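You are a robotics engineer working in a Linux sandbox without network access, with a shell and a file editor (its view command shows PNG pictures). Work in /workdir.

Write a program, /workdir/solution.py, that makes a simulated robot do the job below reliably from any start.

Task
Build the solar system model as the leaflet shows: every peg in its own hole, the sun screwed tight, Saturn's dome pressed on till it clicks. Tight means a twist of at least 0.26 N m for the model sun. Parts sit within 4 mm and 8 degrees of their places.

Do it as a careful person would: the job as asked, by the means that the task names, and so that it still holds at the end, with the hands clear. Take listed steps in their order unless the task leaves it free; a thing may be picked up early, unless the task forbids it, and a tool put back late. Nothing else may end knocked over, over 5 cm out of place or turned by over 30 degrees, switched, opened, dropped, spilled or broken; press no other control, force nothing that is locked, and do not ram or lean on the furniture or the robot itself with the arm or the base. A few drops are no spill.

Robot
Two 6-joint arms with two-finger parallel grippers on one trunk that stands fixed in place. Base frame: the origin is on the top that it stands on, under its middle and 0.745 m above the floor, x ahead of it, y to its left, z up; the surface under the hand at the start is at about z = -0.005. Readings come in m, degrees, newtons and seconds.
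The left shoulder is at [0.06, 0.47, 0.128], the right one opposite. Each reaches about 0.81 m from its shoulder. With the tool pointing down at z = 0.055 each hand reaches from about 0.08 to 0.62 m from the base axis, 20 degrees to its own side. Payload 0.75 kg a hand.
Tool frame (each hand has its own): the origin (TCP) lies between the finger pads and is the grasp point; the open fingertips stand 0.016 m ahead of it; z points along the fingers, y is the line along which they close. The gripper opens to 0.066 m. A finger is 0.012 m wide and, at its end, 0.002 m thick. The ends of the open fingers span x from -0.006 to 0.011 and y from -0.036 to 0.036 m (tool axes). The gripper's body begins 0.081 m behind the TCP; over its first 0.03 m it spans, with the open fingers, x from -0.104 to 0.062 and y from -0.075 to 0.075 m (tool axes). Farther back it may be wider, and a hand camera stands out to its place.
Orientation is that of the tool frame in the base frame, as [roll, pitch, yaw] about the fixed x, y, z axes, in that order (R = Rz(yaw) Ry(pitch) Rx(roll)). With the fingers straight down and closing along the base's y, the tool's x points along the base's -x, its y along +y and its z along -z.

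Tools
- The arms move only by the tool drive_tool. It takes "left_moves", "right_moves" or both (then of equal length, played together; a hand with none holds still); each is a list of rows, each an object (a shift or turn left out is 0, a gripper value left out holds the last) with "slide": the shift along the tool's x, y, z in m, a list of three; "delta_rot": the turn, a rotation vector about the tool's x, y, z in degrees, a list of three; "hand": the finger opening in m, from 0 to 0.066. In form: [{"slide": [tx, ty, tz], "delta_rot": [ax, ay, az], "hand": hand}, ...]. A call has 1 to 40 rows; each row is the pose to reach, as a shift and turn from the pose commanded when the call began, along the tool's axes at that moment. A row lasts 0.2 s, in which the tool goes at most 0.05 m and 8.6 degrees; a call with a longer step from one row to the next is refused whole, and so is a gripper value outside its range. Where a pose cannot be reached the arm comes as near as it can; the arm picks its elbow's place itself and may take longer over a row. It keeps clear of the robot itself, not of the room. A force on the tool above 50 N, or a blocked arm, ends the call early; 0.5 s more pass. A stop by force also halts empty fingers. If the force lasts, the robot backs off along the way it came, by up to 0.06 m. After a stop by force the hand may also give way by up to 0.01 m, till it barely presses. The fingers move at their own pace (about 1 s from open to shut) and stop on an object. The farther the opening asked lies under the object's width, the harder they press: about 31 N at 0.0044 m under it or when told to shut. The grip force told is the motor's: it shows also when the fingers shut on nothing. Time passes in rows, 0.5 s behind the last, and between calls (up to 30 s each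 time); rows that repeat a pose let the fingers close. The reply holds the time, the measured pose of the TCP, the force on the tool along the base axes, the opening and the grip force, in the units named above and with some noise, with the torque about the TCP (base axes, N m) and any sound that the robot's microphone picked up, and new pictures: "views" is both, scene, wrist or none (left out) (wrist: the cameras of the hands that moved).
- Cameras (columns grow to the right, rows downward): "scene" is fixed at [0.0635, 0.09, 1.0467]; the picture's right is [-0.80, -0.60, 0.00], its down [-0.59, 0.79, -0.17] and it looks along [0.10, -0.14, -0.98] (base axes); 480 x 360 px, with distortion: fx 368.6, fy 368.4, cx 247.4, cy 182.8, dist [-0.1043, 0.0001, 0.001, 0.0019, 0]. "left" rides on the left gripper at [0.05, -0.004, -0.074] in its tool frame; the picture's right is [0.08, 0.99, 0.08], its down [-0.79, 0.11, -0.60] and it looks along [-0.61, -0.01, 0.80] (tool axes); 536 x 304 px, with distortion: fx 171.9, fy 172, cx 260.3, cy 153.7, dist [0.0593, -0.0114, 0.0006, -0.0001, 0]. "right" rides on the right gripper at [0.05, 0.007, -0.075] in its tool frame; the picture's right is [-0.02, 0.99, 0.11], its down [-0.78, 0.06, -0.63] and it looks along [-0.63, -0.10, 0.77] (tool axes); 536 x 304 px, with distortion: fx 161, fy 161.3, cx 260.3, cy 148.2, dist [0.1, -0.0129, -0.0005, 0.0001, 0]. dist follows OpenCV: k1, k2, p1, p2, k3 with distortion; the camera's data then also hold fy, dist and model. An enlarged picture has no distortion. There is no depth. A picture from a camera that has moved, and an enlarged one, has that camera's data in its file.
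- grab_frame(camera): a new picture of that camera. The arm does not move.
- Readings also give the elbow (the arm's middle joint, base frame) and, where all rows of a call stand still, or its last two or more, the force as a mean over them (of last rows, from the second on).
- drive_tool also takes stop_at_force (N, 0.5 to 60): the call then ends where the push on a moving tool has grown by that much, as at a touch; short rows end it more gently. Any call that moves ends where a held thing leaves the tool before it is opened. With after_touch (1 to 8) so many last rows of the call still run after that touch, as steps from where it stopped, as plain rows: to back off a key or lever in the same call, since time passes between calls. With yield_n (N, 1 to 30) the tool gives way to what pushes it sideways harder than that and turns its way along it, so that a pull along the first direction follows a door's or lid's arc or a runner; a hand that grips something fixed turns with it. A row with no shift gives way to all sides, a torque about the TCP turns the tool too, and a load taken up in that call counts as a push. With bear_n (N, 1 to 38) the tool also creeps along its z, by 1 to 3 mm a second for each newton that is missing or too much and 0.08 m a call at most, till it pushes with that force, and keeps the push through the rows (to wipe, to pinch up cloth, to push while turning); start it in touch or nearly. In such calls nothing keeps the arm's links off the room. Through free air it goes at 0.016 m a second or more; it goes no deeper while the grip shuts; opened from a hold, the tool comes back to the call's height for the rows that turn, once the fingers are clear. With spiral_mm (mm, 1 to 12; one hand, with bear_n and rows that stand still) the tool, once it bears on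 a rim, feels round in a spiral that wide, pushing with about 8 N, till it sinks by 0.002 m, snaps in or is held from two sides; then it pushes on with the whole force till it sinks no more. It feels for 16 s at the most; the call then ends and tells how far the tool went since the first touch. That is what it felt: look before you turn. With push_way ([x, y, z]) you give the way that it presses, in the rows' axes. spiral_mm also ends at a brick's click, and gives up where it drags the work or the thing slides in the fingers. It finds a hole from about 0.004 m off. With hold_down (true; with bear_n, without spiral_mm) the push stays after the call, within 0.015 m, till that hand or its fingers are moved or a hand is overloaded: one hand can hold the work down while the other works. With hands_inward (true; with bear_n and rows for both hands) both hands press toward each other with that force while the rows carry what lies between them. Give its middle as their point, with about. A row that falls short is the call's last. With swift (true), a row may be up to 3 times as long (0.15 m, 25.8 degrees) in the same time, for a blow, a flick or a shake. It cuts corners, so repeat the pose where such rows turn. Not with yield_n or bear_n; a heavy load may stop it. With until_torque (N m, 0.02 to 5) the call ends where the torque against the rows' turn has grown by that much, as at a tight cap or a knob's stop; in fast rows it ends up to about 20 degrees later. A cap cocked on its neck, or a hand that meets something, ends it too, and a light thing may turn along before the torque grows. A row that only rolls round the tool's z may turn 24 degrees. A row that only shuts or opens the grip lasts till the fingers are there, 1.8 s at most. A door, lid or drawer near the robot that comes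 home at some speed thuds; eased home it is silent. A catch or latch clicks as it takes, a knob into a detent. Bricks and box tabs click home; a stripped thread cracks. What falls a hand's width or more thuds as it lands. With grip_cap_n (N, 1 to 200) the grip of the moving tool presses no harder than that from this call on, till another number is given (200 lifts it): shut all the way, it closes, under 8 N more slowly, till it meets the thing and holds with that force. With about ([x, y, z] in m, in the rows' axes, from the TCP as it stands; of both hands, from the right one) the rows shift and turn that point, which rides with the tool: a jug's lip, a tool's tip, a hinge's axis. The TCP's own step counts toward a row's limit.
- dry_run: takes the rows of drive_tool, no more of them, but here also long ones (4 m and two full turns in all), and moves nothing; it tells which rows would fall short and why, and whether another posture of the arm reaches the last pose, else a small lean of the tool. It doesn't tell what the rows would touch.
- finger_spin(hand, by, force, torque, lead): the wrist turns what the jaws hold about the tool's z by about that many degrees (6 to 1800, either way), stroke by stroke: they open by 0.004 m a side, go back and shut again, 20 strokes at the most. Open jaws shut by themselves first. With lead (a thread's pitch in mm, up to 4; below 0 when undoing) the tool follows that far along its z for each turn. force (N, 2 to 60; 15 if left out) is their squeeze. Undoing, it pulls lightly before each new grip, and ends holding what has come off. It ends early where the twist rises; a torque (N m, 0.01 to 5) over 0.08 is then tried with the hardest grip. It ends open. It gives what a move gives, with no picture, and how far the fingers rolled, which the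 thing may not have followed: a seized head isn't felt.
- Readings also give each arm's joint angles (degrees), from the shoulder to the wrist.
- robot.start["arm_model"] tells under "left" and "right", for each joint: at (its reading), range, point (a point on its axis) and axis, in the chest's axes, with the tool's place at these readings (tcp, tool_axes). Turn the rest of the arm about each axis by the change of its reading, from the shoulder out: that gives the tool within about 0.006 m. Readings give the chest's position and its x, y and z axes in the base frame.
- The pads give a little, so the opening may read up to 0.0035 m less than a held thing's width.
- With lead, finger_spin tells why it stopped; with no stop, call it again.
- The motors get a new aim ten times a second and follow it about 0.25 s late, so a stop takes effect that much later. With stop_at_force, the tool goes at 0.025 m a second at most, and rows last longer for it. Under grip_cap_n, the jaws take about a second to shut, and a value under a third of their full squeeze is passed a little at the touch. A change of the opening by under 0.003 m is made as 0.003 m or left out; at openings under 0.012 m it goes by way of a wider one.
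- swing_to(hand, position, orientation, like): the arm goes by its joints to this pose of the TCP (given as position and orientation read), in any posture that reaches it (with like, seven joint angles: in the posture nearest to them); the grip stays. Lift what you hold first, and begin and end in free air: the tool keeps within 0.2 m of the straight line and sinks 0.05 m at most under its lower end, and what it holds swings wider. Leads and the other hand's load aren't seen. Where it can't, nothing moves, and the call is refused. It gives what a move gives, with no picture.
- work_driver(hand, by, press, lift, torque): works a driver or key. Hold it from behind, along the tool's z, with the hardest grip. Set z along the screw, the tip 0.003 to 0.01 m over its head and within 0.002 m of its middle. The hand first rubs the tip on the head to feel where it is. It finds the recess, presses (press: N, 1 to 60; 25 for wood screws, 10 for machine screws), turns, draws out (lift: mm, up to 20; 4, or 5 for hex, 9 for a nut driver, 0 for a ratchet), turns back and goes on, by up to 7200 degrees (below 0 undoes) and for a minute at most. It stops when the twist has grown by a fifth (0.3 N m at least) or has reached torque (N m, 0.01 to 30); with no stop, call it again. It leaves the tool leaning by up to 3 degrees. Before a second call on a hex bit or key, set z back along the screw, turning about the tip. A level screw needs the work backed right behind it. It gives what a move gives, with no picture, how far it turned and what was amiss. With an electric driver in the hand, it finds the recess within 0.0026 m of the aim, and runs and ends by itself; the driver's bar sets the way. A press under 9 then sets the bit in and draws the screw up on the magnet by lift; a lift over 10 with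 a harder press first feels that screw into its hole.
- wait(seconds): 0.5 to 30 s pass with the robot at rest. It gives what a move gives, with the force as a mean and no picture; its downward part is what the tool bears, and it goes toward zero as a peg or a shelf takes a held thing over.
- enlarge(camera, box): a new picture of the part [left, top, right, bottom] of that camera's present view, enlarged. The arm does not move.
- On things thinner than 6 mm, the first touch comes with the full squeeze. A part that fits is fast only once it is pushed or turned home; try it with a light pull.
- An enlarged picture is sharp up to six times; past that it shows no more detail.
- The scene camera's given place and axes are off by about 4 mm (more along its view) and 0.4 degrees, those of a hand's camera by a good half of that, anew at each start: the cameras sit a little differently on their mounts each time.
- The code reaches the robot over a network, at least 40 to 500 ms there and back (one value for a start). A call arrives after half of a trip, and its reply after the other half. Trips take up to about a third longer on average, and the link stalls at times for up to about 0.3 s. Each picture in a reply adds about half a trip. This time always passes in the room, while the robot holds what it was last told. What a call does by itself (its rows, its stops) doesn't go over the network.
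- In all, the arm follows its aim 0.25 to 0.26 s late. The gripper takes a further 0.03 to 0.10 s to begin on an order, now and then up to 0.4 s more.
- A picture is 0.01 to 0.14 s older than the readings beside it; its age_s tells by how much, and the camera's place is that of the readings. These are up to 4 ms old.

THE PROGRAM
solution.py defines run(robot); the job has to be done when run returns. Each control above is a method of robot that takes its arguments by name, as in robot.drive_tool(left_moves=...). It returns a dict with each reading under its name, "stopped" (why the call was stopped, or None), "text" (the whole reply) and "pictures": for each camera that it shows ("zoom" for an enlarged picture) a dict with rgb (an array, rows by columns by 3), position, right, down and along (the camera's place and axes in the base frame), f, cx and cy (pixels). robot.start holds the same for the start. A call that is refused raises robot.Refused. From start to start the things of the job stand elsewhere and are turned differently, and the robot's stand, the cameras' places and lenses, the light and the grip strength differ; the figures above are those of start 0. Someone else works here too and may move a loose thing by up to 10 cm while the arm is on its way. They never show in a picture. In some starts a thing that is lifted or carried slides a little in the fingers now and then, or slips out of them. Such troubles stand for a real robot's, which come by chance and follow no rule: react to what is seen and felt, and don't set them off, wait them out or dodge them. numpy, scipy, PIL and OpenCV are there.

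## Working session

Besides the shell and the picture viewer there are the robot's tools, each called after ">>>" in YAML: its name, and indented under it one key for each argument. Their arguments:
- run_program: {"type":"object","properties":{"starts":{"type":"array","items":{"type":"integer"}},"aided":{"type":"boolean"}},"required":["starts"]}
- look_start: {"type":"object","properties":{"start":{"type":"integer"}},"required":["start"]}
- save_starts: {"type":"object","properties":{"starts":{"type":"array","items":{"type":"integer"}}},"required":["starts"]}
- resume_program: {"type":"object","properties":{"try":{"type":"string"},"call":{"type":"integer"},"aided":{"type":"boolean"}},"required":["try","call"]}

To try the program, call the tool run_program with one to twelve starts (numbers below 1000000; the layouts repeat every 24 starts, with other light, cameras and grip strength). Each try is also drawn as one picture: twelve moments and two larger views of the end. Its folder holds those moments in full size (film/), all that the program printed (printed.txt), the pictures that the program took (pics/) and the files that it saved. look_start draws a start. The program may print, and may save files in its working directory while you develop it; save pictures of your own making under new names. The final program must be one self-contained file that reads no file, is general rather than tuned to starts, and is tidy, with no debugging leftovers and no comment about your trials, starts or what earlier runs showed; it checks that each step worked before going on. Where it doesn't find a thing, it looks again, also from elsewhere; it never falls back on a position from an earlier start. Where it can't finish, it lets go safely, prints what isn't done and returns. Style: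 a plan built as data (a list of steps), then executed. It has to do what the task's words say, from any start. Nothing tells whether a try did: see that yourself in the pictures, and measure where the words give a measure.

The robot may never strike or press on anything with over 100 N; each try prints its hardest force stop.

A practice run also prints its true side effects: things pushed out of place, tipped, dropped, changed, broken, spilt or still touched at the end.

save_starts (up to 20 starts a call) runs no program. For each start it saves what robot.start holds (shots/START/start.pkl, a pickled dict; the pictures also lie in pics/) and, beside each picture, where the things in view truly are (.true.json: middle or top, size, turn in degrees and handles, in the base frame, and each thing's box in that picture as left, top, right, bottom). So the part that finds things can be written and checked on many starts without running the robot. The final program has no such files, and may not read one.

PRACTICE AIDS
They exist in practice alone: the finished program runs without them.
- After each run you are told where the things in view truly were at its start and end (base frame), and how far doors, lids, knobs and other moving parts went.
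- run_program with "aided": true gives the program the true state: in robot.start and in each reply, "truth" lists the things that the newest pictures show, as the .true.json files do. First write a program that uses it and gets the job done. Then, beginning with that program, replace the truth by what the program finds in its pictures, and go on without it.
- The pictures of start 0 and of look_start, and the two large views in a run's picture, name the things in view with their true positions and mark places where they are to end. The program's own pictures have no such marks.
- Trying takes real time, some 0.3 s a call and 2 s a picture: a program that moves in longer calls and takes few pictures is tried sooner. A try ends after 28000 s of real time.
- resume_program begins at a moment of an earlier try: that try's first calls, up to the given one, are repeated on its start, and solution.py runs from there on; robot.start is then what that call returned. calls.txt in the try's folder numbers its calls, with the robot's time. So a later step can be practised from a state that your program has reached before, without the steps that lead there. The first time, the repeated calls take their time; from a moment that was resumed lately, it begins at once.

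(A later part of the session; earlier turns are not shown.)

```bash
cd /workdir && wc -l src/*.py && cat src/50_job.py
```

```text
  166 src/10_kit.py
  240 src/20_view.py
  311 src/25_parts.py
  318 src/30_arm.py
  149 src/40_plan.py
  606 src/50_job.py
 1790 total


# ------------------------------------------------------------------ the job

# Poses of the left hand (the right one mirrors them): x, y, z, heading and tilt in degrees.
REST = (.28, .45, .22, 0, 0)
SURVEY = [(.29, .05, .20, -20, 0), (.19, .02, .15, 10, 20), (.21, .05, .18, -160, 5),
          (.14, .20, .18, -70, 15), (.12, .30, .20, 10, 0), (.24, .42, .20, -120, 0),
          (.27, .42, .19, 0, 5), (.42, .42, .19, -70, 0), (.33, .24, .18, 0, 10),
          (.37, .20, .17, -110, 15)]
CARRIER = {'ring': 'bowl', 'dome': 'ring'}
GAPS = [.024, .018, .013, .008, .003]
# Twists in N m as read, which includes up to 0.15 of the wrist's own friction.
TIGHT, THREAD_END = .42, .6


class Trouble(Exception):
    """Something did not work out; the step may be tried again."""


class Builder:
    """Knows where things are, and has a method for each kind of step in PLAN."""

    def __init__(self, robot):
        self.arms = [Arm(robot, side) for side in ('left', 'right')]
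        self.arm = self.disc = self.board = self.leaflet = self.calibration = None
        self.parts, self.done = {}, []
        self.mirages = []     # what was taken for a part from afar and is none
        self.tried = []       # places and tool axes; a second try there is made with other axes

    @property
    def fitted(self):
        return [name for action, name in self.done if action == 'fit']

    @property
    def snapped(self):
        return any('snap' in arm.heard for arm in self.arms)

    # -- getting about

    def terrain(self, without=None):
        parts = [part for part in self.parts.values() if part.name != without]
        return Terrain(self.board, self.leaflet, self.disc, parts, self.tried)

    def use(self, arm):
        """Make room for this arm (or for none) by sending the one at work to its rest."""
        if self.arm not in (None, arm):
            self.travel(np.multiply(REST[:3], [1, self.arm.sign, 1]), tool_axes(0.))
        self.arm = arm

    def route(self, p, R):
        """The lowest safe path from over the hand to over that pose, or None.

        It may bow to either side, and may keep the hand from turning close to its ends.
        """
        arm = self.arm
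        terrain, ends = self.terrain(), [arm.pose(), (p, R)]
        inner = [(place + .4 * flat(self.disc.origin - place), axes) for place, axes in ends]
        points = np.r_[hand_points(arm.opening), arm.load.bounds() if arm.load else [TCP]]
        bends, vias = (0, -.04, .04, -.08, .08), ([], inner[:1], inner[1:], inner)
        best, found = .6, None
        for bend, via in itertools.product(bends, vias):
            path, axes = arm.arc([ends[0], *via, ends[1]])
            bow = np.sin(np.linspace(0, np.pi, len(path)))[:, None]
            path += bend * bow * unit(flat(path - arm.shoulder))
            level = (path[:, 2] + terrain.depths(path, axes, points)[-1]).max() + .018
            path[:, 2] = np.linspace(max(level, path[0, 2]), max(level, p[2]), len(path))
            cost = level + abs(bend) / 2 + .02 * len(via) - 2 * min(0, arm.leeway(path, axes).min())
            if cost < best:
                best, found = cost, (path, axes)
        dbg('  travel', mm(p), found and (mm(found[0][[0, -1], 2]), len(found[0]), round(arm.leeway(*found).min() / DEG)), 'cost', round(best, 3))
        return found

    def travel(self, p, R, opening=None):
        """Rise, cross, and come down to the pose."""
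        arm, route = self.arm, self.route(p, R)
        if route is None:
            raise Trouble('there is no free way for the hand')
        path, axes = route
        stopped = path[0, 2] > arm.place_of()[2] + .003 and arm.slide(path[0], pace=.025)
        arm.reset_aim()
        stopped = stopped or arm.follow((path, axes), opening=opening)
        if stopped or path[-1, 2] > p[2] + .003 and arm.slide(p, R, pace=.02):
            raise Trouble('the arm was stopped on its way')

    def hover(self, part, closing=TCP):
        """Bring the fingertips over a part, to close along that line if any.  Gives their axes."""
        terrain, top = self.terrain(part.name), part.centre + part.top * UP
        axes = (SPINS[:, None] @ tool_axes(0., [0, .2, .4])).reshape(-1, 3, 3)
        askew = 30 * (axes[:, :, 0] @ unit(closing)) ** 2
        costs = {arm: terrain.rate(arm, top, axes, TIPS, .03, .02) + askew for arm in self.arms}
        self.use(min(self.arms, key=lambda arm: costs[arm].min()))
        R = axes[costs[self.arm].argmin()]
        self.travel(top + .03 * UP - R @ TIPS, R, opening_for(part))
        return R

    # -- looking

    def calibrate(self, arm):
        if self.disc is None:
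            ahead = np.array([.31, 0, .02])
            self.disc = Disc.find(arm.look(ahead + circle(8) * [.15, .24, 0]), ahead)
            if self.disc is None:
                return
            self.calibration = Calibration(self.arms, self.disc)
        view = arm.look(self.disc.world(.115 * circle(12)))
        covariance = self.disc.track(view) if self.disc.snap(view) else None
        if covariance is None and len(self.calibration.sights[arm]) > 2:
            view.place()
            covariance = self.disc.track(view)
        if covariance is not None:
            self.calibration.add(view, covariance)

    def survey(self, _=None):
        """Take pictures all over the table and find the parts; the first time, calibrate too."""
        self.use(None)
        views = []
        for arm in self.arms:
            arm.swing(*REST)
            arm.reset_aim()
        for arm in self.arms:
            arm.grip(OPEN)
            for pose in SURVEY:
                arm.swing(*pose)
                views += arm.scan()
                if self.board is None:
                    self.calibrate(arm)
            arm.swing(*REST)
        if self.disc is None or min(map(len, self.calibration.sights.values())) < 4:
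            self.disc = None
            raise Trouble('the orbit disc was not seen well enough')
        self.board = self.board or Disc(self.disc.origin, self.disc.yaw, self.disc.scale)
        dbg('disc', self.disc.origin, self.disc.yaw / DEG, self.disc.scale, [len(s) for s in self.calibration.sights.values()])
        for view in views:
            view.place()
        self.leaflet = find_leaflet(views, self.board)
        self.note_parts([name for name in SHAPES if name not in self.fitted], views)

    def note_parts(self, names, views, hints=(), least=0.):
        """Find these parts where nothing else is known to be."""
        terrain = self.terrain()
        may_overlap = names + [name for name in self.fitted if name in SATURN]
        taken = self.mirages + [p for p in self.parts.values() if p.name not in may_overlap]

        def possible(part):
            free = all(norm(part.centre - other.centre) > other.radius for other in taken)
            return free and terrain.allows(part)

        found = find_parts(names, views, self.disc, possible, hints) if views else {}
        dbg('found', *[f'{n}{mm(p.centre).round().astype(int).tolist()} t{p.tilt / DEG:.0f} m{p.match:.2f}' for n, p in found.items()])
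        self.parts.update({name: part for name, part in found.items() if part.match > least})

    def go_round(self, centre, distance):
        """Take the camera to several sides of a place, pausing at each."""
        terrain, point = self.terrain(), distance * UP
        axes = SPINS[:, None] @ tool_axes(0., np.arange(0, 41, 10) * DEG)
        axes = axes.reshape(4, -1, 3, 3)[:, :15]
        costs = {arm: terrain.rate(arm, centre, axes, point, OPEN, 0) for arm in self.arms}
        self.use(min(self.arms, key=lambda arm: np.minimum(costs[arm].min(1), 8).sum()))
        sides = [R[cost.argmin()] for R, cost in zip(axes, costs[self.arm]) if cost.min() < 8]
        for R in sorted(sides, key=lambda R: self.arm.joints(centre - R @ point, R)[5]):
            if self.route(centre - R @ point, R):
                self.travel(centre - R @ point, R, OPEN)
                yield self.arm

    def locate(self, name):
        """The part's pose; a lost one is sought near its last place, then everywhere."""
        if name in self.parts and self.parts[name].match == 0:
            last = self.parts[name]
            sides = self.go_round(flat(last.centre) + self.disc.origin * UP, .13)
            views = [view for arm in sides for view in arm.scan()]
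            del self.parts[name]
            self.note_parts([name], views, [last, self.seat(last, name)[0]], .55)
        if name not in self.parts:
            self.survey()
        if name not in self.parts:
            self.mirages.clear()
            raise Trouble(f'the {name} is nowhere to be seen')
        part = self.parts[name]
        if part.tilt > 10 * DEG or part.match < .65 or name == 'sun' and not self.sits(part, name):
            self.inspect(part)
        return self.parts[name]

    def inspect(self, part):
        """Settle the part's pose by close pictures from several sides."""
        room = part.centre + (max(part.length, part.radius) + .006) * np.r_[SIX_WAYS, circle(8)]
        views = [arm.look(room) for arm in self.go_round(part.centre, .06 + part.radius)]
        if len(views) > 1:
            seen = self.parts[part.name] = part.recognise(views, self.terrain().allows)
            dbg('inspected', part.name, mm(seen.centre), seen.axis, round(seen.match, 2), len(views))
            if seen.match < .45:
                self.mirages.append(part)
                self.lose(part, 'did not show from nearby')

    def lose(self, part, how):
        """Keep only the part's last place, and have its steps done again."""
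        self.parts[part.name] = part.at(part.centre, part.axis)
        self.done = [step for step in self.done if step[1] != part.name]
        raise Trouble(f'the {part.name} {how}')

    def see(self, part, slack=.02):
        """A fresh fit of the part, from where the hand is."""
        seen = part.refit(self.arm.look(part.bounds(.01)), slack)
        dbg('  see', part.name, mm(seen.centre - part.centre), 'foot', mm(seen.foot - part.foot), 'tilt', round(seen.tilt / DEG, 1), 'match', round(seen.match, 2))
        if seen.match < .38 or norm(seen.centre - part.centre) > .007:
            self.lose(part, 'is not where it was')
        self.parts[part.name] = seen
        return seen

    def view_of_disc(self):
        """A picture whose camera is placed by the disc's print, or None."""
        view = self.arm.look(self.disc.world(.115 * circle(12)))
        for shift in .005 * scatter(UP, 3):
            view.place(shift)
            if self.disc.track(view) is not None:
                return view
        view = self.arm.look()
        return view if self.disc.snap(view) and self.disc.track(view) is not None else None

    def see_disc(self, near):
        """Place the disc anew, most exactly near that point, and with it all that it carries."""
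        view = self.view_of_disc()
        if view is None:
            dbg('  NO TRACK')
            return
        C, M = self.arm.camera(view.joints)
        D = M @ view.M.T
        yaw = rotvec(D)[2]
        R = turn(2, yaw)
        shift = C + D @ (near - view.C) - R @ near
        dbg('  disc', mm(shift + R @ near - near), (rotvec(D) / DEG).round(2))
        self.disc = Disc(shift + R @ self.disc.origin, self.disc.yaw + yaw, self.disc.scale)
        for name in self.fitted:
            self.parts[name] = self.parts[name].moved(shift, R)

    def disc_is_lifted(self):
        view = self.view_of_disc()
        dbg('  disc tilt', view and round(angle_between(UP @ view.M, UP @ self.arm.camera(view.joints)[1]) / DEG, 1))
        return view and angle_between(UP @ view.M, UP @ self.arm.camera(view.joints)[1]) > 1.5 * DEG

    def check_hold(self):
        arm = self.arm
        if not arm.holds(arm.load):
            part, arm.load = arm.held(), None
            below = flat(part.centre) + self.disc.origin * UP
            self.lose(part.at(below), 'slipped out of the fingers')

    def see_load(self):
        """Measure how the part sits in the fingers."""
        self.check_hold()
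        arm = self.arm
        part, (p, R) = arm.held(), arm.pose()
        seen = part.refit(arm.look(part.bounds(.012)), .02, held=True)
        dbg('  load', mm(R.T @ (seen.centre - p)), 'moved', mm(R.T @ (seen.centre - part.centre)), 'foot', mm(R.T @ (seen.foot - part.foot)), 'match', round(seen.match, 2), arm.reading('grip_width'))
        if seen.match > .45:
            arm.load = seen.moved(-R.T @ p, R.T)

    # -- places

    def seat(self, part, hole):
        """The part as it is let go at that place, and how far it has sunk in or on by then."""
        axis, scale = UP, self.disc.scale
        if hole in HOLES:
            foot, sunk = self.disc.world(HOLES[hole] - HOLE_DEPTH * UP), scale * HOLE_DEPTH
        elif hole == 'sun':
            foot, sunk = self.disc.world(THREAD_START * UP), scale * (STUD_HEIGHT - THREAD_START)
        elif hole == 'ring':
            bowl = self.parts['bowl']
            foot, axis, sunk = bowl.centre, bowl.axis, scale * PIN_HEIGHT
        else:
            ring, gap = self.parts['ring'], 0 if self.snapped else SNAP_TRAVEL
            foot, axis = ring.centre + (ring.top + gap) * ring.axis, ring.axis
            sunk = scale * PIN_HEIGHT - 2 * ring.top - gap
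        return part.at(foot + part.length * axis, axis, self.disc.origin[2] + .001), sunk

    def sits(self, part, hole):
        """Whether the part is at that place, given the play of a peg in its hole."""
        off = part.centre - self.seat(part, hole)[0].centre
        return -.003 - THREAD_START < off[2] < .003 and norm(flat(off)) < .0055

    def resting_places(self, part, tilts):
        """Poses of the part, so far off the upright, on a free and level spot for each arm."""
        spots = block(np.arange(.08, .42, .02), np.arange(-.34, .35, .02), [0.])
        terrain = self.terrain(part.name)
        ground = terrain.maps[-1][terrain.cells(spots[:, None] + np.r_[.04 * circle(12), [TCP]])]
        for arm in self.arms:
            distance = norm(spots - [.15, .15 * arm.sign, 0], axis=1)
            best = np.argmin(30 * np.ptp(ground, axis=1) + distance)
            for tilt, heading in itertools.product(tilts, circle(8)):
                cos, sin = np.cos(tilt), np.sin(tilt)
                height = max(part.length * cos + part.rods[0, 0] * sin, part.radius * sin)
                axis = cos * UP + sin * heading
                yield part.at(spots[best] + (ground[best].max() + height) * UP, axis)

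    def choose_move(self, part):
        """A grasp, and where it takes the part: to its place, or to a stop for a new grasp."""
        terrain, goal = self.terrain(part.name), self.seat(part, part.name)[0]
        direct = best_grasp(terrain, self.arms, part, goal)
        moves, stops = [(direct.cost, direct, goal, part.name)], []
        if direct.cost > 8 and part.name in HOLES:
            empty = [hole for hole in HOLES if hole not in self.fitted + [part.name]]
            stops += [(self.seat(part, hole)[0], hole, 3) for hole in empty]
        if direct.cost > 16 and part.tilt > 30 * DEG:
            stops += [(stop, None, 8) for stop in self.resting_places(part, [part.lying_tilt])]
        for stop, hole, bother in stops:
            first = best_grasp(terrain, self.arms, part, stop)
            second = best_grasp(terrain, self.arms, stop, goal)
            moves.append((first.cost + second.cost + bother, first, stop, hole))
        cost, grasp, stop, hole = min(moves, key=lambda move: move[0])
        dbg('MOVE', part.name, 'to', hole, grasp.arm.side, 'cost', round(cost, 1), 'direct', round(direct.cost, 1), 'tilt', round(angle_between(grasp.axes[:, 2], -UP) / DEG), 'axis in tool', grasp.axes.T @ part.axis, mm(grasp.point))
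        if cost > 50:
            raise Trouble(f'the hands cannot get at the {part.name}')
        return grasp, stop, hole

    # -- handling

    def pick(self, part, grasp):
        _, arm, R, point = grasp
        self.tried.append((part.centre, R))
        self.use(arm)
        self.travel(part.centre - R @ (point + (part.radius + .02) * UP), R, opening_for(part))
        part = self.see(part)
        arm.approach(part.centre, R, point, R[:, 2], np.subtract(GAPS, GAPS[-1]))
        if norm(arm.place_of(point) - part.centre) > .006:
            self.let_go(part)
            self.lose(part, 'could not be reached that way')
        p, R = arm.pose()
        arm.grip(0)
        dbg('  shut', arm.reading('grip_width'), round(2 * part.radius, 4), arm.reading('ft_force'))
        if not arm.holds(part):
            self.let_go(part)
            self.lose(part, 'was missed by the fingers')
        load = self.parts.pop(part.name).moved(-R.T @ p, R.T)
        arm.load = load.at(load.centre * [1, 0, 1], load.axis)
        if any(self.sits(part, hole) for hole in HOLES):
            self.draw_out(part)
        else:
            arm.slide(p + .03 * UP, R, touch=True)
        self.see_load()

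    def draw_out(self, part):
        """Lift the held peg out of the disc; if it wedges, set the disc down and lift again.

        Leaning toward the disc's middle, the peg comes loose as soon as the disc's edge rises.
        """
        arm, gaps = self.arm, np.linspace(HOLE_DEPTH + .01, 0, 9)
        tip, R, inward = arm.load.foot, arm.pose()[1], unit(flat(self.disc.origin - part.foot))
        for _ in range(4):
            R = tip_over(UP, UP + 2 * DEG * inward) @ R
            foot = arm.place_of(tip)
            arm.approach(foot + gaps[0] * UP, R, tip, UP, gaps)
            self.check_hold()
            if not self.disc_is_lifted():
                return
            arm.approach(foot + HOLE_DEPTH * UP, R, tip, -UP, gaps - HOLE_DEPTH)
        self.let_go(part)
        self.lose(part, 'sticks in its hole')

    def let_go(self, part):
        arm = self.arm
        arm.grip(opening_for(part))
        arm.load, self.parts[part.name] = None, part
        p, R = arm.pose()
        arm.slide(p - (part.radius + .02) * R[:, 2], R, pace=.008, touch=True)

    def best_axes(self, terrain, goal):
        """The cost and the tool's axes of the best way to hold the load as the goal."""
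        load, down = self.arm.load, tool_axes(0.)
        R = tip_over(UP, goal.axis) @ SPINS @ tip_over(down @ load.axis, UP) @ down
        cost = terrain.rate_holding(self.arm, goal.moved(.003 * UP), R, load.centre)
        return cost.min(), R[cost.argmin()]

    def carry(self, goal, height):
        """Bring the load so high over its goal.  Gives the tool's axes."""
        cost, R = self.best_axes(self.terrain(), goal)
        dbg('  carry cost', round(cost, 1))
        if cost > 60:
            raise Trouble(f'the {goal.name} sits badly in the fingers')
        self.travel(goal.foot + height * UP - R @ self.arm.load.foot, R)
        return R

    def lay_down(self, goal):
        dbg('LAY', goal.name, mm(goal.centre), round(goal.tilt / DEG))
        R = self.carry(goal, .03)
        self.see_load()
        self.arm.approach(goal.centre, R, self.arm.load.centre, -UP, GAPS + [-.001, -.004])
        self.let_go(goal)

    def empty_hand(self):
        """Lay down what is still held after some trouble, as nearly at rest as the hand can."""
        if self.arm is None or self.arm.load is None:
            return
        self.check_hold()
        load, terrain = self.arm.load, self.terrain()
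        at_rest = load.lying_tilt if load.name in HOLES else 0.

        def cost(goal):
            return self.best_axes(terrain, goal)[0] + 10 * abs(goal.tilt - at_rest)

        tilts = np.linspace(at_rest, angle_between(load.axis, -UP), 5)
        self.lay_down(min(self.resting_places(load, tilts), key=cost))

    def insert(self, hole):
        """Set the load into its hole or onto its pin, and let go of it there."""
        arm, R = self.arm, None
        for attempt in range(8):
            goal, sunk = self.seat(arm.load, hole)
            if R is None:
                R = self.carry(goal, sunk + .032)
            if hole in CARRIER:    # step aside, so that the load does not hide the pin
                lookout = goal.foot + (sunk + .04) * UP - flat(R @ [.033, 0, .045])
                arm.slide(lookout, R, arm.load.foot)
            self.see_disc(goal.foot)
            if hole in CARRIER:
                self.see(self.parts[CARRIER[hole]])
            self.see_load()
            before, goal = goal, self.seat(arm.load, hole)[0]
            tip, axis = arm.load.foot, R @ arm.load.axis
            if norm(goal.foot - before.foot) > .008 or angle_between(axis, goal.axis) > 7 * DEG:
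                R = None
                continue
            R, mouth = tip_over(axis, goal.axis) @ R, goal.foot + sunk * goal.axis
            sight = unit(flat(mouth - arm.camera(arm.angles)[0]))
            aside = .0012 * (attempt > 3) * (-1) ** attempt * sight
            gaps = GAPS + list(-np.arange(.002, sunk + .005, .004))
            arm.approach(mouth + aside, R, tip, -goal.axis, gaps)
            entered = mouth[2] - (.75 if hole in HOLES else .55) * sunk
            if arm.place_of(tip)[2] > entered and attempt >= 2 and hole in HOLES:
                arm.drive([arm.aim] * 3, bear_n=5, spiral_mm=3, push_way=(R.T @ -UP).tolist())
                dbg('  spiral', mm(arm.place_of(tip) - mouth), arm.reading('ft_force'))
            elif goal.foot[2] + .002 < arm.place_of(tip)[2] < mouth[2] - .002:
                arm.press(6, tip)
                dbg('  pressed', mm(arm.place_of(tip) - mouth), arm.reading('ft_force'))
            dbg('  in', attempt, mm(arm.place_of(tip) - mouth), 'of', mm(sunk), arm.reading('ft_force'))
            self.check_hold()
            if arm.place_of(tip)[2] < entered and norm(flat(arm.place_of(tip) - mouth)) < .006:
                arm.press(0, tip)
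                return self.let_go(goal)
            arm.slide(flat(arm.place_of(tip)) + (mouth[2] + .034) * UP, R, tip, touch=True)
            arm.reset_aim()
            if attempt in (3, 7):
                self.tried.append((goal.centre, R))
                R = None
        raise Trouble(f'the {goal.name} does not go into its place')

    # -- the steps

    def fit(self, name):
        """Put the part in its place."""
        for _ in range(4):
            part = self.locate(name)
            if self.sits(part, name):
                return
            grasp, goal, hole = self.choose_move(part)
            self.pick(part, grasp)
            if hole is None:
                self.lay_down(goal)
                continue
            self.insert(hole)
            self.see_disc(goal.foot)
            goal, sunk = self.seat(part, hole)
            part = self.see(goal)
            if hole not in CARRIER:
                part.axis = unit(part.centre - goal.foot - sunk / 2 * UP)
        raise Trouble(f'the {name} does not sit right')

    def screw(self, name):
        """Turn the sun down its thread in strokes, bearing on it so that the disc stays put."""
        self.use(min(self.arms, key=lambda arm: norm(arm.shoulder - self.disc.origin)))
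        arm, point = self.arm, .007 * UP
        for _ in range(8):
            sun = self.parts[name]
            x, y, _ = sun.centre - arm.shoulder
            R = tool_axes(np.arctan2(y, x)) @ turn(2, -155 * DEG)
            self.travel(sun.centre + .04 * UP - R @ point, R, OPEN)
            self.see_disc(self.disc.origin)
            upright = sun.at(self.parts[name].centre, UP, self.disc.origin[2] + .001)
            sun = self.see(upright, slack=.001)
            to_go = (sun.foot - self.disc.origin)[2] / (self.disc.scale * THREAD_PITCH) * 2 * np.pi
            arm.approach(sun.centre, R, point, -UP, np.subtract(GAPS, GAPS[-1]))
            arm.grip(0)
            arm.press(9, point)
            dbg('stroke', mm(sun.foot - self.disc.origin), 'to go', round(to_go / DEG), arm.reading('ft_force'), arm.reading('grip_width'))
            free = min(arm.aim[5] + to_go - 80 * DEG, JOINT_LIMITS[5, 1])
            if free > arm.aim[5]:
                arm.roll(free, 14 * DEG, until_torque=.2)
                dbg('  rolled', round(arm.angles[5] / DEG), arm.reading('wrist_torque'), arm.reading('ft_force'), arm.reading('grip_width'))
            twist = self.tighten(point) if arm.aim[5] < JOINT_LIMITS[5, 1] - 10 * DEG else 0
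            arm.roll(arm.angles[5])
            arm.press(0, point)
            self.let_go(sun)
            self.see_disc(self.disc.origin)
            sun = self.see(self.parts[name], slack=.001)
            dbg('tight', twist, mm(sun.foot - self.disc.origin))
            if twist >= TIGHT and (sun.foot - self.disc.origin)[2] < .0015:
                return
        raise Trouble('the sun does not get tight')

    def tighten(self, point):
        """Turn on in small steps.  Gives the twist reached, or 0 if the stroke ends first."""
        arm, strain, most = self.arm, 0, 0
        arm.press(11, point)
        while arm.aim[5] < JOINT_LIMITS[5, 1]:
            twist = arm.reading('wrist_torque')[2]
            dbg('    twist', round(arm.angles[5] / DEG, 1), twist, arm.reading('ft_force'))
            strain, most = strain + max(0, twist - .3), max(most, twist)
            if twist >= THREAD_END or strain > 2:
                return most
            if twist > .3:
                arm.press(11 + 4 * strain, point)
            arm.roll(arm.aim[5] + (1 if twist > .17 else 2.5) * DEG)
        return 0

    def click(self, name):
        """Press on the dome with the shut fingertips until it is heard to snap home."""
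        if self.snapped:
            return
        R = self.hover(self.parts[name])
        arm, dome = self.arm, self.see(self.parts[name])
        top = dome.centre + dome.top * UP
        arm.grip(0)
        arm.approach(top, R, TIPS, -UP, GAPS + [-.001, -.004])
        anchor = top
        for newtons in range(8, 41, 4):
            arm.press(newtons, TIPS, flat(anchor - arm.place_of(TIPS)))
            dbg('  press', newtons, mm(arm.place_of(TIPS) - top), arm.reading('ft_force'), arm.heard)
            drift = arm.place_of(TIPS) - top
            anchor = anchor - .7 * drift
            if 'snap' in arm.heard or norm(drift) > .009:
                break
        arm.press(0, TIPS)
        arm.slide(top + .03 * UP, R, TIPS, touch=True)
        arm.grip(OPEN)
        if 'snap' not in arm.heard:
            raise Trouble('the dome did not click')

    def straighten(self, name):
        """If the press has left Saturn leaning in its hole, centre its dome between the fingers."""
        lean = TCP
        for _ in range(3):
            R = self.hover(self.parts[name], lean)
            self.see_disc(self.parts[name].centre)
            arm, dome = self.arm, self.parts[name]
            if lean.any():
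                dome = dome.at(flat(self.disc.world(HOLES['bowl'])) + dome.centre * UP)
                arm.approach(dome.centre, R, TIPS, -UP, np.subtract(GAPS, GAPS[-1]))
                arm.grip(2 * dome.radius)
                dbg('  pinch', mm(arm.place_of(TIPS) - dome.centre), arm.reading('grip_width'), arm.reading('ft_force'), arm.reading('gripper_force'))
                self.let_go(dome)
            lean = flat(self.see(self.parts['ring'], slack=.05).axis)
            if norm(lean) < 2 * DEG:
                return
        raise Trouble('Saturn does not stand upright')

    def review(self, _):
        """Look at the finished model from all sides; what is out of place is fitted again."""
        views = []
        for arm in self.go_round(self.disc.origin, .14):
            views += arm.scan()
        self.see_disc(self.disc.origin)
        for name in [name for name in self.fitted if name != 'bowl']:
            part = self.parts[name]
            near, rods = best_views(views, part.centre, part.radius), bool(part.prints)
            tries = [part.at(pose.centre, pose.axis).fit(near, reaches, rods, expected=pose)
                     for pose in (part, self.seat(part, name)[0])
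                     for reaches in ((.003, .0015, .001), (.001, .001))]
            seen = max(tries, key=lambda pose: pose.match)
            dbg('  review', name, mm(seen.centre - self.seat(seen, name)[0].centre), round(seen.match, 2))
            if seen.match < .48 or name != 'ring' and not self.sits(seen, name):
                self.lose(part, 'is out of its place')
            self.parts[name] = seen


# Each step names a method of Builder and what it is done to, in the order of the leaflet.
PLAN = [('survey', 'table'),
        ('fit', 'sun'), ('screw', 'sun'),
        ('fit', 'venus'), ('fit', 'mercury'),
        ('fit', 'mars'), ('fit', 'moon'), ('fit', 'earth'),
        ('fit', 'neptune'), ('fit', 'uranus'), ('fit', 'jupiter'),
        ('fit', 'bowl'), ('fit', 'ring'), ('fit', 'dome'), ('click', 'dome'),
        ('straighten', 'dome'), ('review', 'model')]


def run(robot):
    """Carry out PLAN, always the first step that is not done; each one gets five tries."""
    def attempt(action, *arguments):
        try:
            action(*arguments)
        except (Trouble, robot.Refused) as trouble:
            print('Trouble:', trouble)
            dbg('TROUBLE', trouble)
            return False
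        return True

    builder, pending, failures = Builder(robot), PLAN, Counter()
    while pending and failures[pending[0]] < 5:
        action, name = step = pending[0]
        dbg('STEP', *step)
        if attempt(builder.empty_hand) and attempt(getattr(builder, action), name):
            builder.done.append(step)
        else:
            failures[step] += 1
        pending = [step for step in PLAN if step not in builder.done]
    attempt(builder.empty_hand)
    attempt(builder.use, None)
    print('Not done: ' + ', '.join(map(' '.join, pending)) if pending else 'The model is built.')
```

```bash
cd /workdir && sed -n 253,366p runs/032_start147/dbg.txt | cut -c1-190
```

```text
[474 z214 514s w765]   see venus [-0.4  0.3 -0.1] foot [-0.3  0.3 -0.1] tilt 0.1 match 0.78
[474 z214 514s w766] DRAW lean+0.15 right 1.8 r 91.9 [0.32, -0.082, 0.02] -96.0 [0.271, -0.005, 0.037]
[474 z214 514s w766]   travel [263.3  -4.7  92.4] (array([101.1, 101.1]), 40, 38) cost 0.101
[478 z215 520s w771]   see venus [-0.1  0.5 -0.2] foot [ 0.   0.7 -0.2] tilt 0.8 match 0.81
[480 z215 523s w774]     down 15.0 [ 0.  -1.  -1.1] [0.3, -1.4, 0.8] [1 0 0 0 0 1]
[481 z215 524s w774]     down 10.0 [0.2 1.5 0.7] [0.2, 1.0, 2.7] [1 0 0 0 0 1]
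[482 z215 525s w775]     down 5.0 [-0.3  1.3 -0.3] [-0.3, 0.6, 2.6] [1 0 0 0 0 1]
[483 z215 526s w776]     down 0.0 [-1.   0.4  0.8] [0.6, 0.9, 2.1] [1 0 0 0 0 1]
[484 z215 527s w778]   shut 0.02 0.0214 [1.2, 2.5, 4.0]
[486 z215 530s w783]     down 21.0 [ 0.4  1.8 -0.5] [-1.9, -7.9, -5.1] [1 1 0 0 0 0]
[487 z215 531s w786]     down 18.0 [-0.8 -0.6 -2. ] [-1.8, -6.8, -6.1] [1 1 0 0 0 0]
[488 z215 532s w788]     down 15.0 [-0.7 -0.9 -2.8] [-1.8, -4.8, -6.5] [1 1 0 0 0 0]
[489 z215 533s w790]     down 12.0 [-0.5 -0.6 -1.4] [-1.7, -6.7, -5.5] [1 1 0 0 0 0]
[490 z215 534s w793]     down 9.0 [-0.4 -1.3 -1.3] [-1.9, -5.7, -7.4] [1 1 0 0 0 0]
[491 z215 535s w795]     down 6.0 [-0.2 -1.4 -1.1] [-2.0, -7.3, -6.9] [1 1 0 0 0 0]
[492 z215 536s w797]     down 3.0 [-1.2  0.2  1.1] [-2.1, -6.4, -4.9] [1 1 0 0 0 0]
[493 z215 537s w798]     down 0.0 [-1.4 -0.4 -0.7] [-2.3, -9.1, -6.5] [1 1 0 0 0 0]
[495 z217 537s w802]   disc tilt 6.8
[497 z217 540s w806]     down 7.0 [-2.9 -5.1 -6.1] [-1.6, -4.2, -5.8] [1 1 0 0 0 0]
[498 z217 541s w808]     down 4.0 [-0.9 -3.2  0.2] [-2.1, -6.7, -5.2] [1 1 0 0 0 0]
[499 z217 542s w810]     down 1.0 [1.2 1.1 3.4] [0.9, -0.1, -2.4] [1 1 0 0 0 0]
[500 z217 543s w812]     down -2.0 [2.1 2.9 4.3] [1.1, 6.6, 0.0] [1 1 0 0 0 0]
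[501 z217 544s w814]     down -5.0 [2.  3.1 3.9] [2.2, 6.8, -0.6] [1 1 0 0 0 0]
[502 z217 545s w815]     down -8.0 [1.5 3.  4.2] [2.7, 6.4, -0.9] [1 1 0 0 0 0]
[503 z217 546s w817]     down -11.0 [2.2 3.3 4.9] [0.5, 6.5, 0.9] [1 1 0 0 0 0]
[504 z217 547s w819]     down -14.0 [1.7 3.4 3.6] [1.3, 6.4, 0.1] [1 1 0 0 0 0]
[506 z217 549s w823]     down 21.0 [2.1 3.7 3.7] [0.7, 3.3, -0.7] [1 1 0 0 0 1]
[507 z217 550s w825]     down 18.0 [2.4 4.  4. ] [0.0, -1.2, -2.4] [1 1 0 0 0 1]
[508 z217 551s w826]     down 15.0 [1.1 2.3 3.1] [1.1, 0.9, -0.9] [1 1 0 0 0 1]
[509 z217 552s w827]     down 12.0 [ 0.7  0.9 -0.2] [-0.5, -0.4, -3.0] [1 1 0 0 0 1]
[510 z217 553s w828]     down 9.0 [ 0.3 -1.2 -1.7] [0.6, -2.2, -3.1] [1 1 0 0 0 1]
[511 z217 554s w829]     down 6.0 [-1.4 -0.2 -1.4] [-0.5, -1.0, -2.0] [1 1 0 0 0 1]
[512 z217 556s w830]     down 3.0 [-1.1  0.6 -1.6] [-0.3, -0.8, -3.8] [1 1 0 0 0 1]
[513 z217 556s w831]     down 0.0 [-1.3  0.9  0.8] [-1.2, -2.7, -2.4] [1 1 0 0 0 1]
[514 z218 556s w832]   disc tilt 0.0
[515 z219 556s w834]   load [1.9 0.  7.5] moved [ 0.7  0.  -1.5] foot [ 6.   4.  -3.8] match 0.7 0.02
[515 z219 556s w834]   carry cost 1.1
[515 z219 556s w834]   travel [425.8 -87.6 108.2] (array([101.5, 108.2]), 40, 38) cost 0.101
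[518 z220 565s w843]   disc [-7.1 11.1  0.4] [-0.08  0.03  1.74]
[519 z221 565s w845]   load [1.7 0.2 7.7] moved [-0.2  0.2  0.2] foot [-0.2  0.2  0.1] match 0.8 0.02
[519 z221 565s w845]   carry cost 1.2
[519 z221 565s w845]   travel [419.  -76.7 108.6] (array([107.7, 108.6]), 40, 37) cost 0.101
[521 z222 569s w848]   disc [-0.2 -0.7  0.1] [-0.04 -0.02 -0.34]
[522 z223 569s w850]   load [1.8 0.2 7.8] moved [0.1 0.1 0.1] foot [0.2 0.  0.1] match 0.78 0.02
[524 z223 573s w854]     down 18.0 [0.6 0.1 0.6] [-1.5, -0.6, 0.9] [1 0 0 0 0 0]
[525 z223 574s w855]     down 13.0 [-1.   0.1 -0.7] [-3.0, -2.0, 1.4] [1 0 0 0 0 0]
[526 z223 575s w856]     down 8.0 [0.2 0.8 0.6] [1.1, -0.1, 2.9] [1 0 0 0 0 0]
[527 z223 576s w857]     down 3.0 [0.3 0.  0.1] [1.1, 0.9, 2.3] [1 0 0 0 0 0]
[528 z223 577s w859]     down -2.0 [0.9 1.2 2.4] [1.3, 0.8, 4.8] [1 0 0 0 0 0]
[529 z223 578s w860]     down -6.0 [1.3 2.9 6.1] [0.0, 0.2, 7.3] [1 0 0 0 0 0]
[529 z223 578s w860]   in 1 [1.3 2.9 0.1] of 13.7 [0.0, 0.2, 7.3]
[531 z224 580s w863]   disc [ 0.2 -0.5  0.1] [-0.08  0.   -0.39]
[532 z225 580s w865]   load [1.4 0.3 7.9] moved [-0.4  0.1  0.1] foot [-0.3  0.3  0.1] match 0.81 0.02
[534 z225 584s w868]     down 18.0 [-0.5  1.   1.1] [0.2, 0.2, 2.0] [1 0 0 0 0 0]
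[535 z225 585s w869]     down 13.0 [ 0.2  0.4 -0.1] [-0.4, -0.2, 1.4] [1 0 0 0 0 0]
[536 z225 586s w870]     down 8.0 [1.7 0.9 0.6] [1.0, 1.6, 2.5] [1 0 0 0 0 0]
[537 z225 587s w871]     down 3.0 [ 0.8  0.  -0. ] [0.9, 1.1, 1.8] [1 0 0 0 0 0]
[538 z225 588s w872]     down -2.0 [0.6 0.5 2.2] [2.0, 0.4, 6.4] [1 0 0 0 0 0]
[539 z225 605s w909]    >> drive_tool None | the right tool went since the first touch: [-0.004, -0.0042, -0.0001]
[539 z225 605s w909]   spiral [-3.8 -3.3  0. ] [-1.7, -1.3, 8.6]
[539 z225 605s w909]   in 2 [-3.8 -3.3  0. ] of 13.7 [-1.7, -1.3, 8.6]
[542 z226 607s w913]   disc [ 0.2 -0.   0. ] [-0.03 -0.01  0.1 ]
[543 z227 607s w914]   load [1.9 0.3 7.6] moved [ 0.5 -0.  -0.3] foot [ 0.9 -0.  -0.5] match 0.71 0.02
[545 z227 612s w918]     down 18.0 [ 0.5  0.5 -0.2] [0.6, 0.8, 2.3] [1 0 0 0 0 0]
[546 z227 612s w919]     down 13.0 [ 0.9 -0.2  0.5] [0.6, 1.5, 2.3] [1 0 0 0 0 0]
[547 z227 614s w920]     down 8.0 [ 0.  -0.4 -0.9] [1.0, 0.1, 2.4] [1 0 0 0 0 0]
[548 z227 614s w921]     down 3.0 [-0.5 -0.8 -0.3] [1.4, 0.5, 2.5] [1 0 0 0 0 0]
[549 z227 616s w922]     down -2.0 [0.4 0.5 2.2] [0.5, 0.2, 5.5] [1 0 0 0 0 0]
[550 z227 616s w924]     down -6.0 [0.7 1.5 6.3] [2.8, 0.0, 11.0] [1 0 0 0 0 0]
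[551 z227 633s w964]    >> drive_tool None | the right tool went since the first touch: [-0.003, -0.0018, 0.0]
[551 z227 633s w964]   spiral [-2.5 -0.1 -0.1] [4.3, 4.1, 8.4]
[551 z227 633s w964]   in 3 [-2.5 -0.1 -0.1] of 13.7 [4.3, 4.1, 8.4]
[553 z227 636s w968]   carry cost 1.7
[553 z227 636s w969]   travel [418.4 -77.7 108.9] (array([101.6, 108.9]), 40, 31) cost 0.102
[556 z228 640s w973]   disc [-0.2  0.7  0. ] [-0.04  0.01  0.24]
[557 z229 640s w975]   load [1.7 0.3 7.7] moved [-0.2 -0.   0.1] foot [-0.4 -0.   0.2] match 0.8 0.02
[559 z229 644s w978]     down 18.0 [-1.9 -1.  -2. ] [0.4, 1.2, 2.3] [1 0 0 0 0 0]
[560 z229 644s w979]     down 13.0 [-1.5 -0.7 -0.8] [-0.4, 0.6, 1.6] [1 0 0 0 0 0]
[561 z229 646s w980]     down 8.0 [ 0.6 -0.7  0.2] [0.1, 0.8, 3.0] [1 0 0 0 0 0]
[562 z229 646s w981]     down 3.0 [ 0.9 -0.8  0.1] [-0.4, 1.1, 2.7] [1 0 0 0 0 0]
[563 z229 648s w982]     down -2.0 [1.  1.2 2.2] [0.3, 0.5, 5.8] [1 0 0 0 0 0]
[564 z229 648s w984]     down -6.0 [1.9 3.  6.2] [1.8, -1.0, 9.5] [1 0 0 0 0 0]
[565 z229 665s w1024]    >> drive_tool None | the right tool went since the first touch: [-0.0021, -0.0046, 0.0]
[565 z229 665s w1024]   spiral [-0.3 -0.4 -0.1] [-0.5, 0.1, 7.4]
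[565 z229 665s w1024]   in 4 [-0.3 -0.4 -0.1] of 13.7 [-0.5, 0.1, 7.4]
[568 z230 668s w1028]   disc [-0.1 -0.1 -0. ] [-0.07  0.02  0.04]
[569 z231 668s w1030]   load [1.7 0.4 8. ] moved [0.  0.1 0.3] foot [0.  0.1 0.2] match 0.86 0.02
[571 z231 672s w1034]     down 18.0 [-0.4 -0.2 -0.5] [-0.4, 0.8, 1.7] [1 0 0 0 0 0]
[572 z231 673s w1035]     down 13.0 [ 0.7 -0.2 -0. ] [-0.1, 0.6, 2.4] [1 0 0 0 0 0]
[573 z231 674s w1036]     down 8.0 [1.2 0.3 0.7] [-0.2, 1.5, 2.7] [1 0 0 0 0 0]
[574 z231 675s w1037]     down 3.0 [ 0.6 -0.3 -0.2] [-0.5, 0.8, 2.9] [1 0 0 0 0 0]
[575 z231 676s w1039]     down -2.0 [1.6 1.  1.7] [0.1, -0.9, 4.2] [1 0 0 0 0 0]
[576 z231 677s w1041]     down -6.0 [1.4 2.3 5.9] [-0.3, -0.6, 6.9] [1 0 0 0 0 0]
[577 z231 694s w1083]    >> drive_tool None | the right tool went since the first touch: [0.0014, -0.0012, -0.0007]
[577 z231 694s w1083]   spiral [ 3.3 -0.2 -1. ] [0.8, -1.2, 5.3]
[577 z231 694s w1083]   in 5 [ 3.3 -0.2 -1. ] of 13.7 [0.8, -1.2, 5.3]
[580 z232 697s w1087]   disc [ 0.   0.4 -0.5] [-0.08  0.02  0.15]
[581 z233 697s w1089]   load [2.  0.4 8.1] moved [0.3 0.  0.1] foot [ 8.4  0.5 -4.8] match 0.72 0.02
[581 z233 697s w1090]   carry cost 2.6
[581 z233 697s w1090]   travel [418.  -78.5 108.3] (array([101.1, 108.3]), 40, 21) cost 0.101
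[584 z234 702s w1096]   disc [ 0.2 -0.   0.5] [-0.02 -0.02 -0.11]
[585 z235 702s w1098]   load [ 1.4 -0.1  7.8] moved [-0.6 -0.5 -0.3] foot [-0.7 -0.5 -0.2] match 0.8 0.02
[587 z235 706s w1102]     down 18.0 [ 0.1  0.1 -0.9] [0.7, 0.1, 2.9] [1 0 0 0 0 0]
[588 z235 707s w1103]     down 13.0 [-0.   1.   0.2] [0.3, -0.1, 1.6] [1 0 0 0 0 0]
[589 z235 708s w1104]     down 8.0 [-0.2  0.1 -0.7] [1.4, 0.3, 3.3] [1 0 0 0 0 0]
[590 z235 709s w1105]     down 3.0 [-0.5 -0.  -0.4] [0.8, 0.6, 2.8] [1 0 0 0 0 0]
[591 z235 710s w1107]     down -2.0 [0.  1.  1.9] [0.3, 0.7, 3.2] [1 0 0 0 0 0]
[592 z235 711s w1109]     down -6.0 [0.7 2.5 5.9] [-0.7, -0.2, 6.3] [1 0 0 0 0 0]
[593 z235 712s w1111]     down -10.0 [1.7 3.7 9.9] [-1.3, -2.2, 10.4] [1 0 0 0 0 0]
[594 z235 729s w1153]    >> drive_tool None | the right tool went since the first touch: [-0.0004, -0.003, 0.0]
[594 z235 729s w1153]   spiral [ 1.6 -0.1 -0.2] [2.7, 3.1, 6.1]
[594 z235 729s w1153]   in 7 [ 1.6 -0.1 -0.2] of 13.7 [2.7, 3.1, 6.1]
[596 z235 732s w1159] TROUBLE the venus does not go into its place
[596 z235 732s w1159] LAY venus [ 100.  -140.    16.6] 70
```

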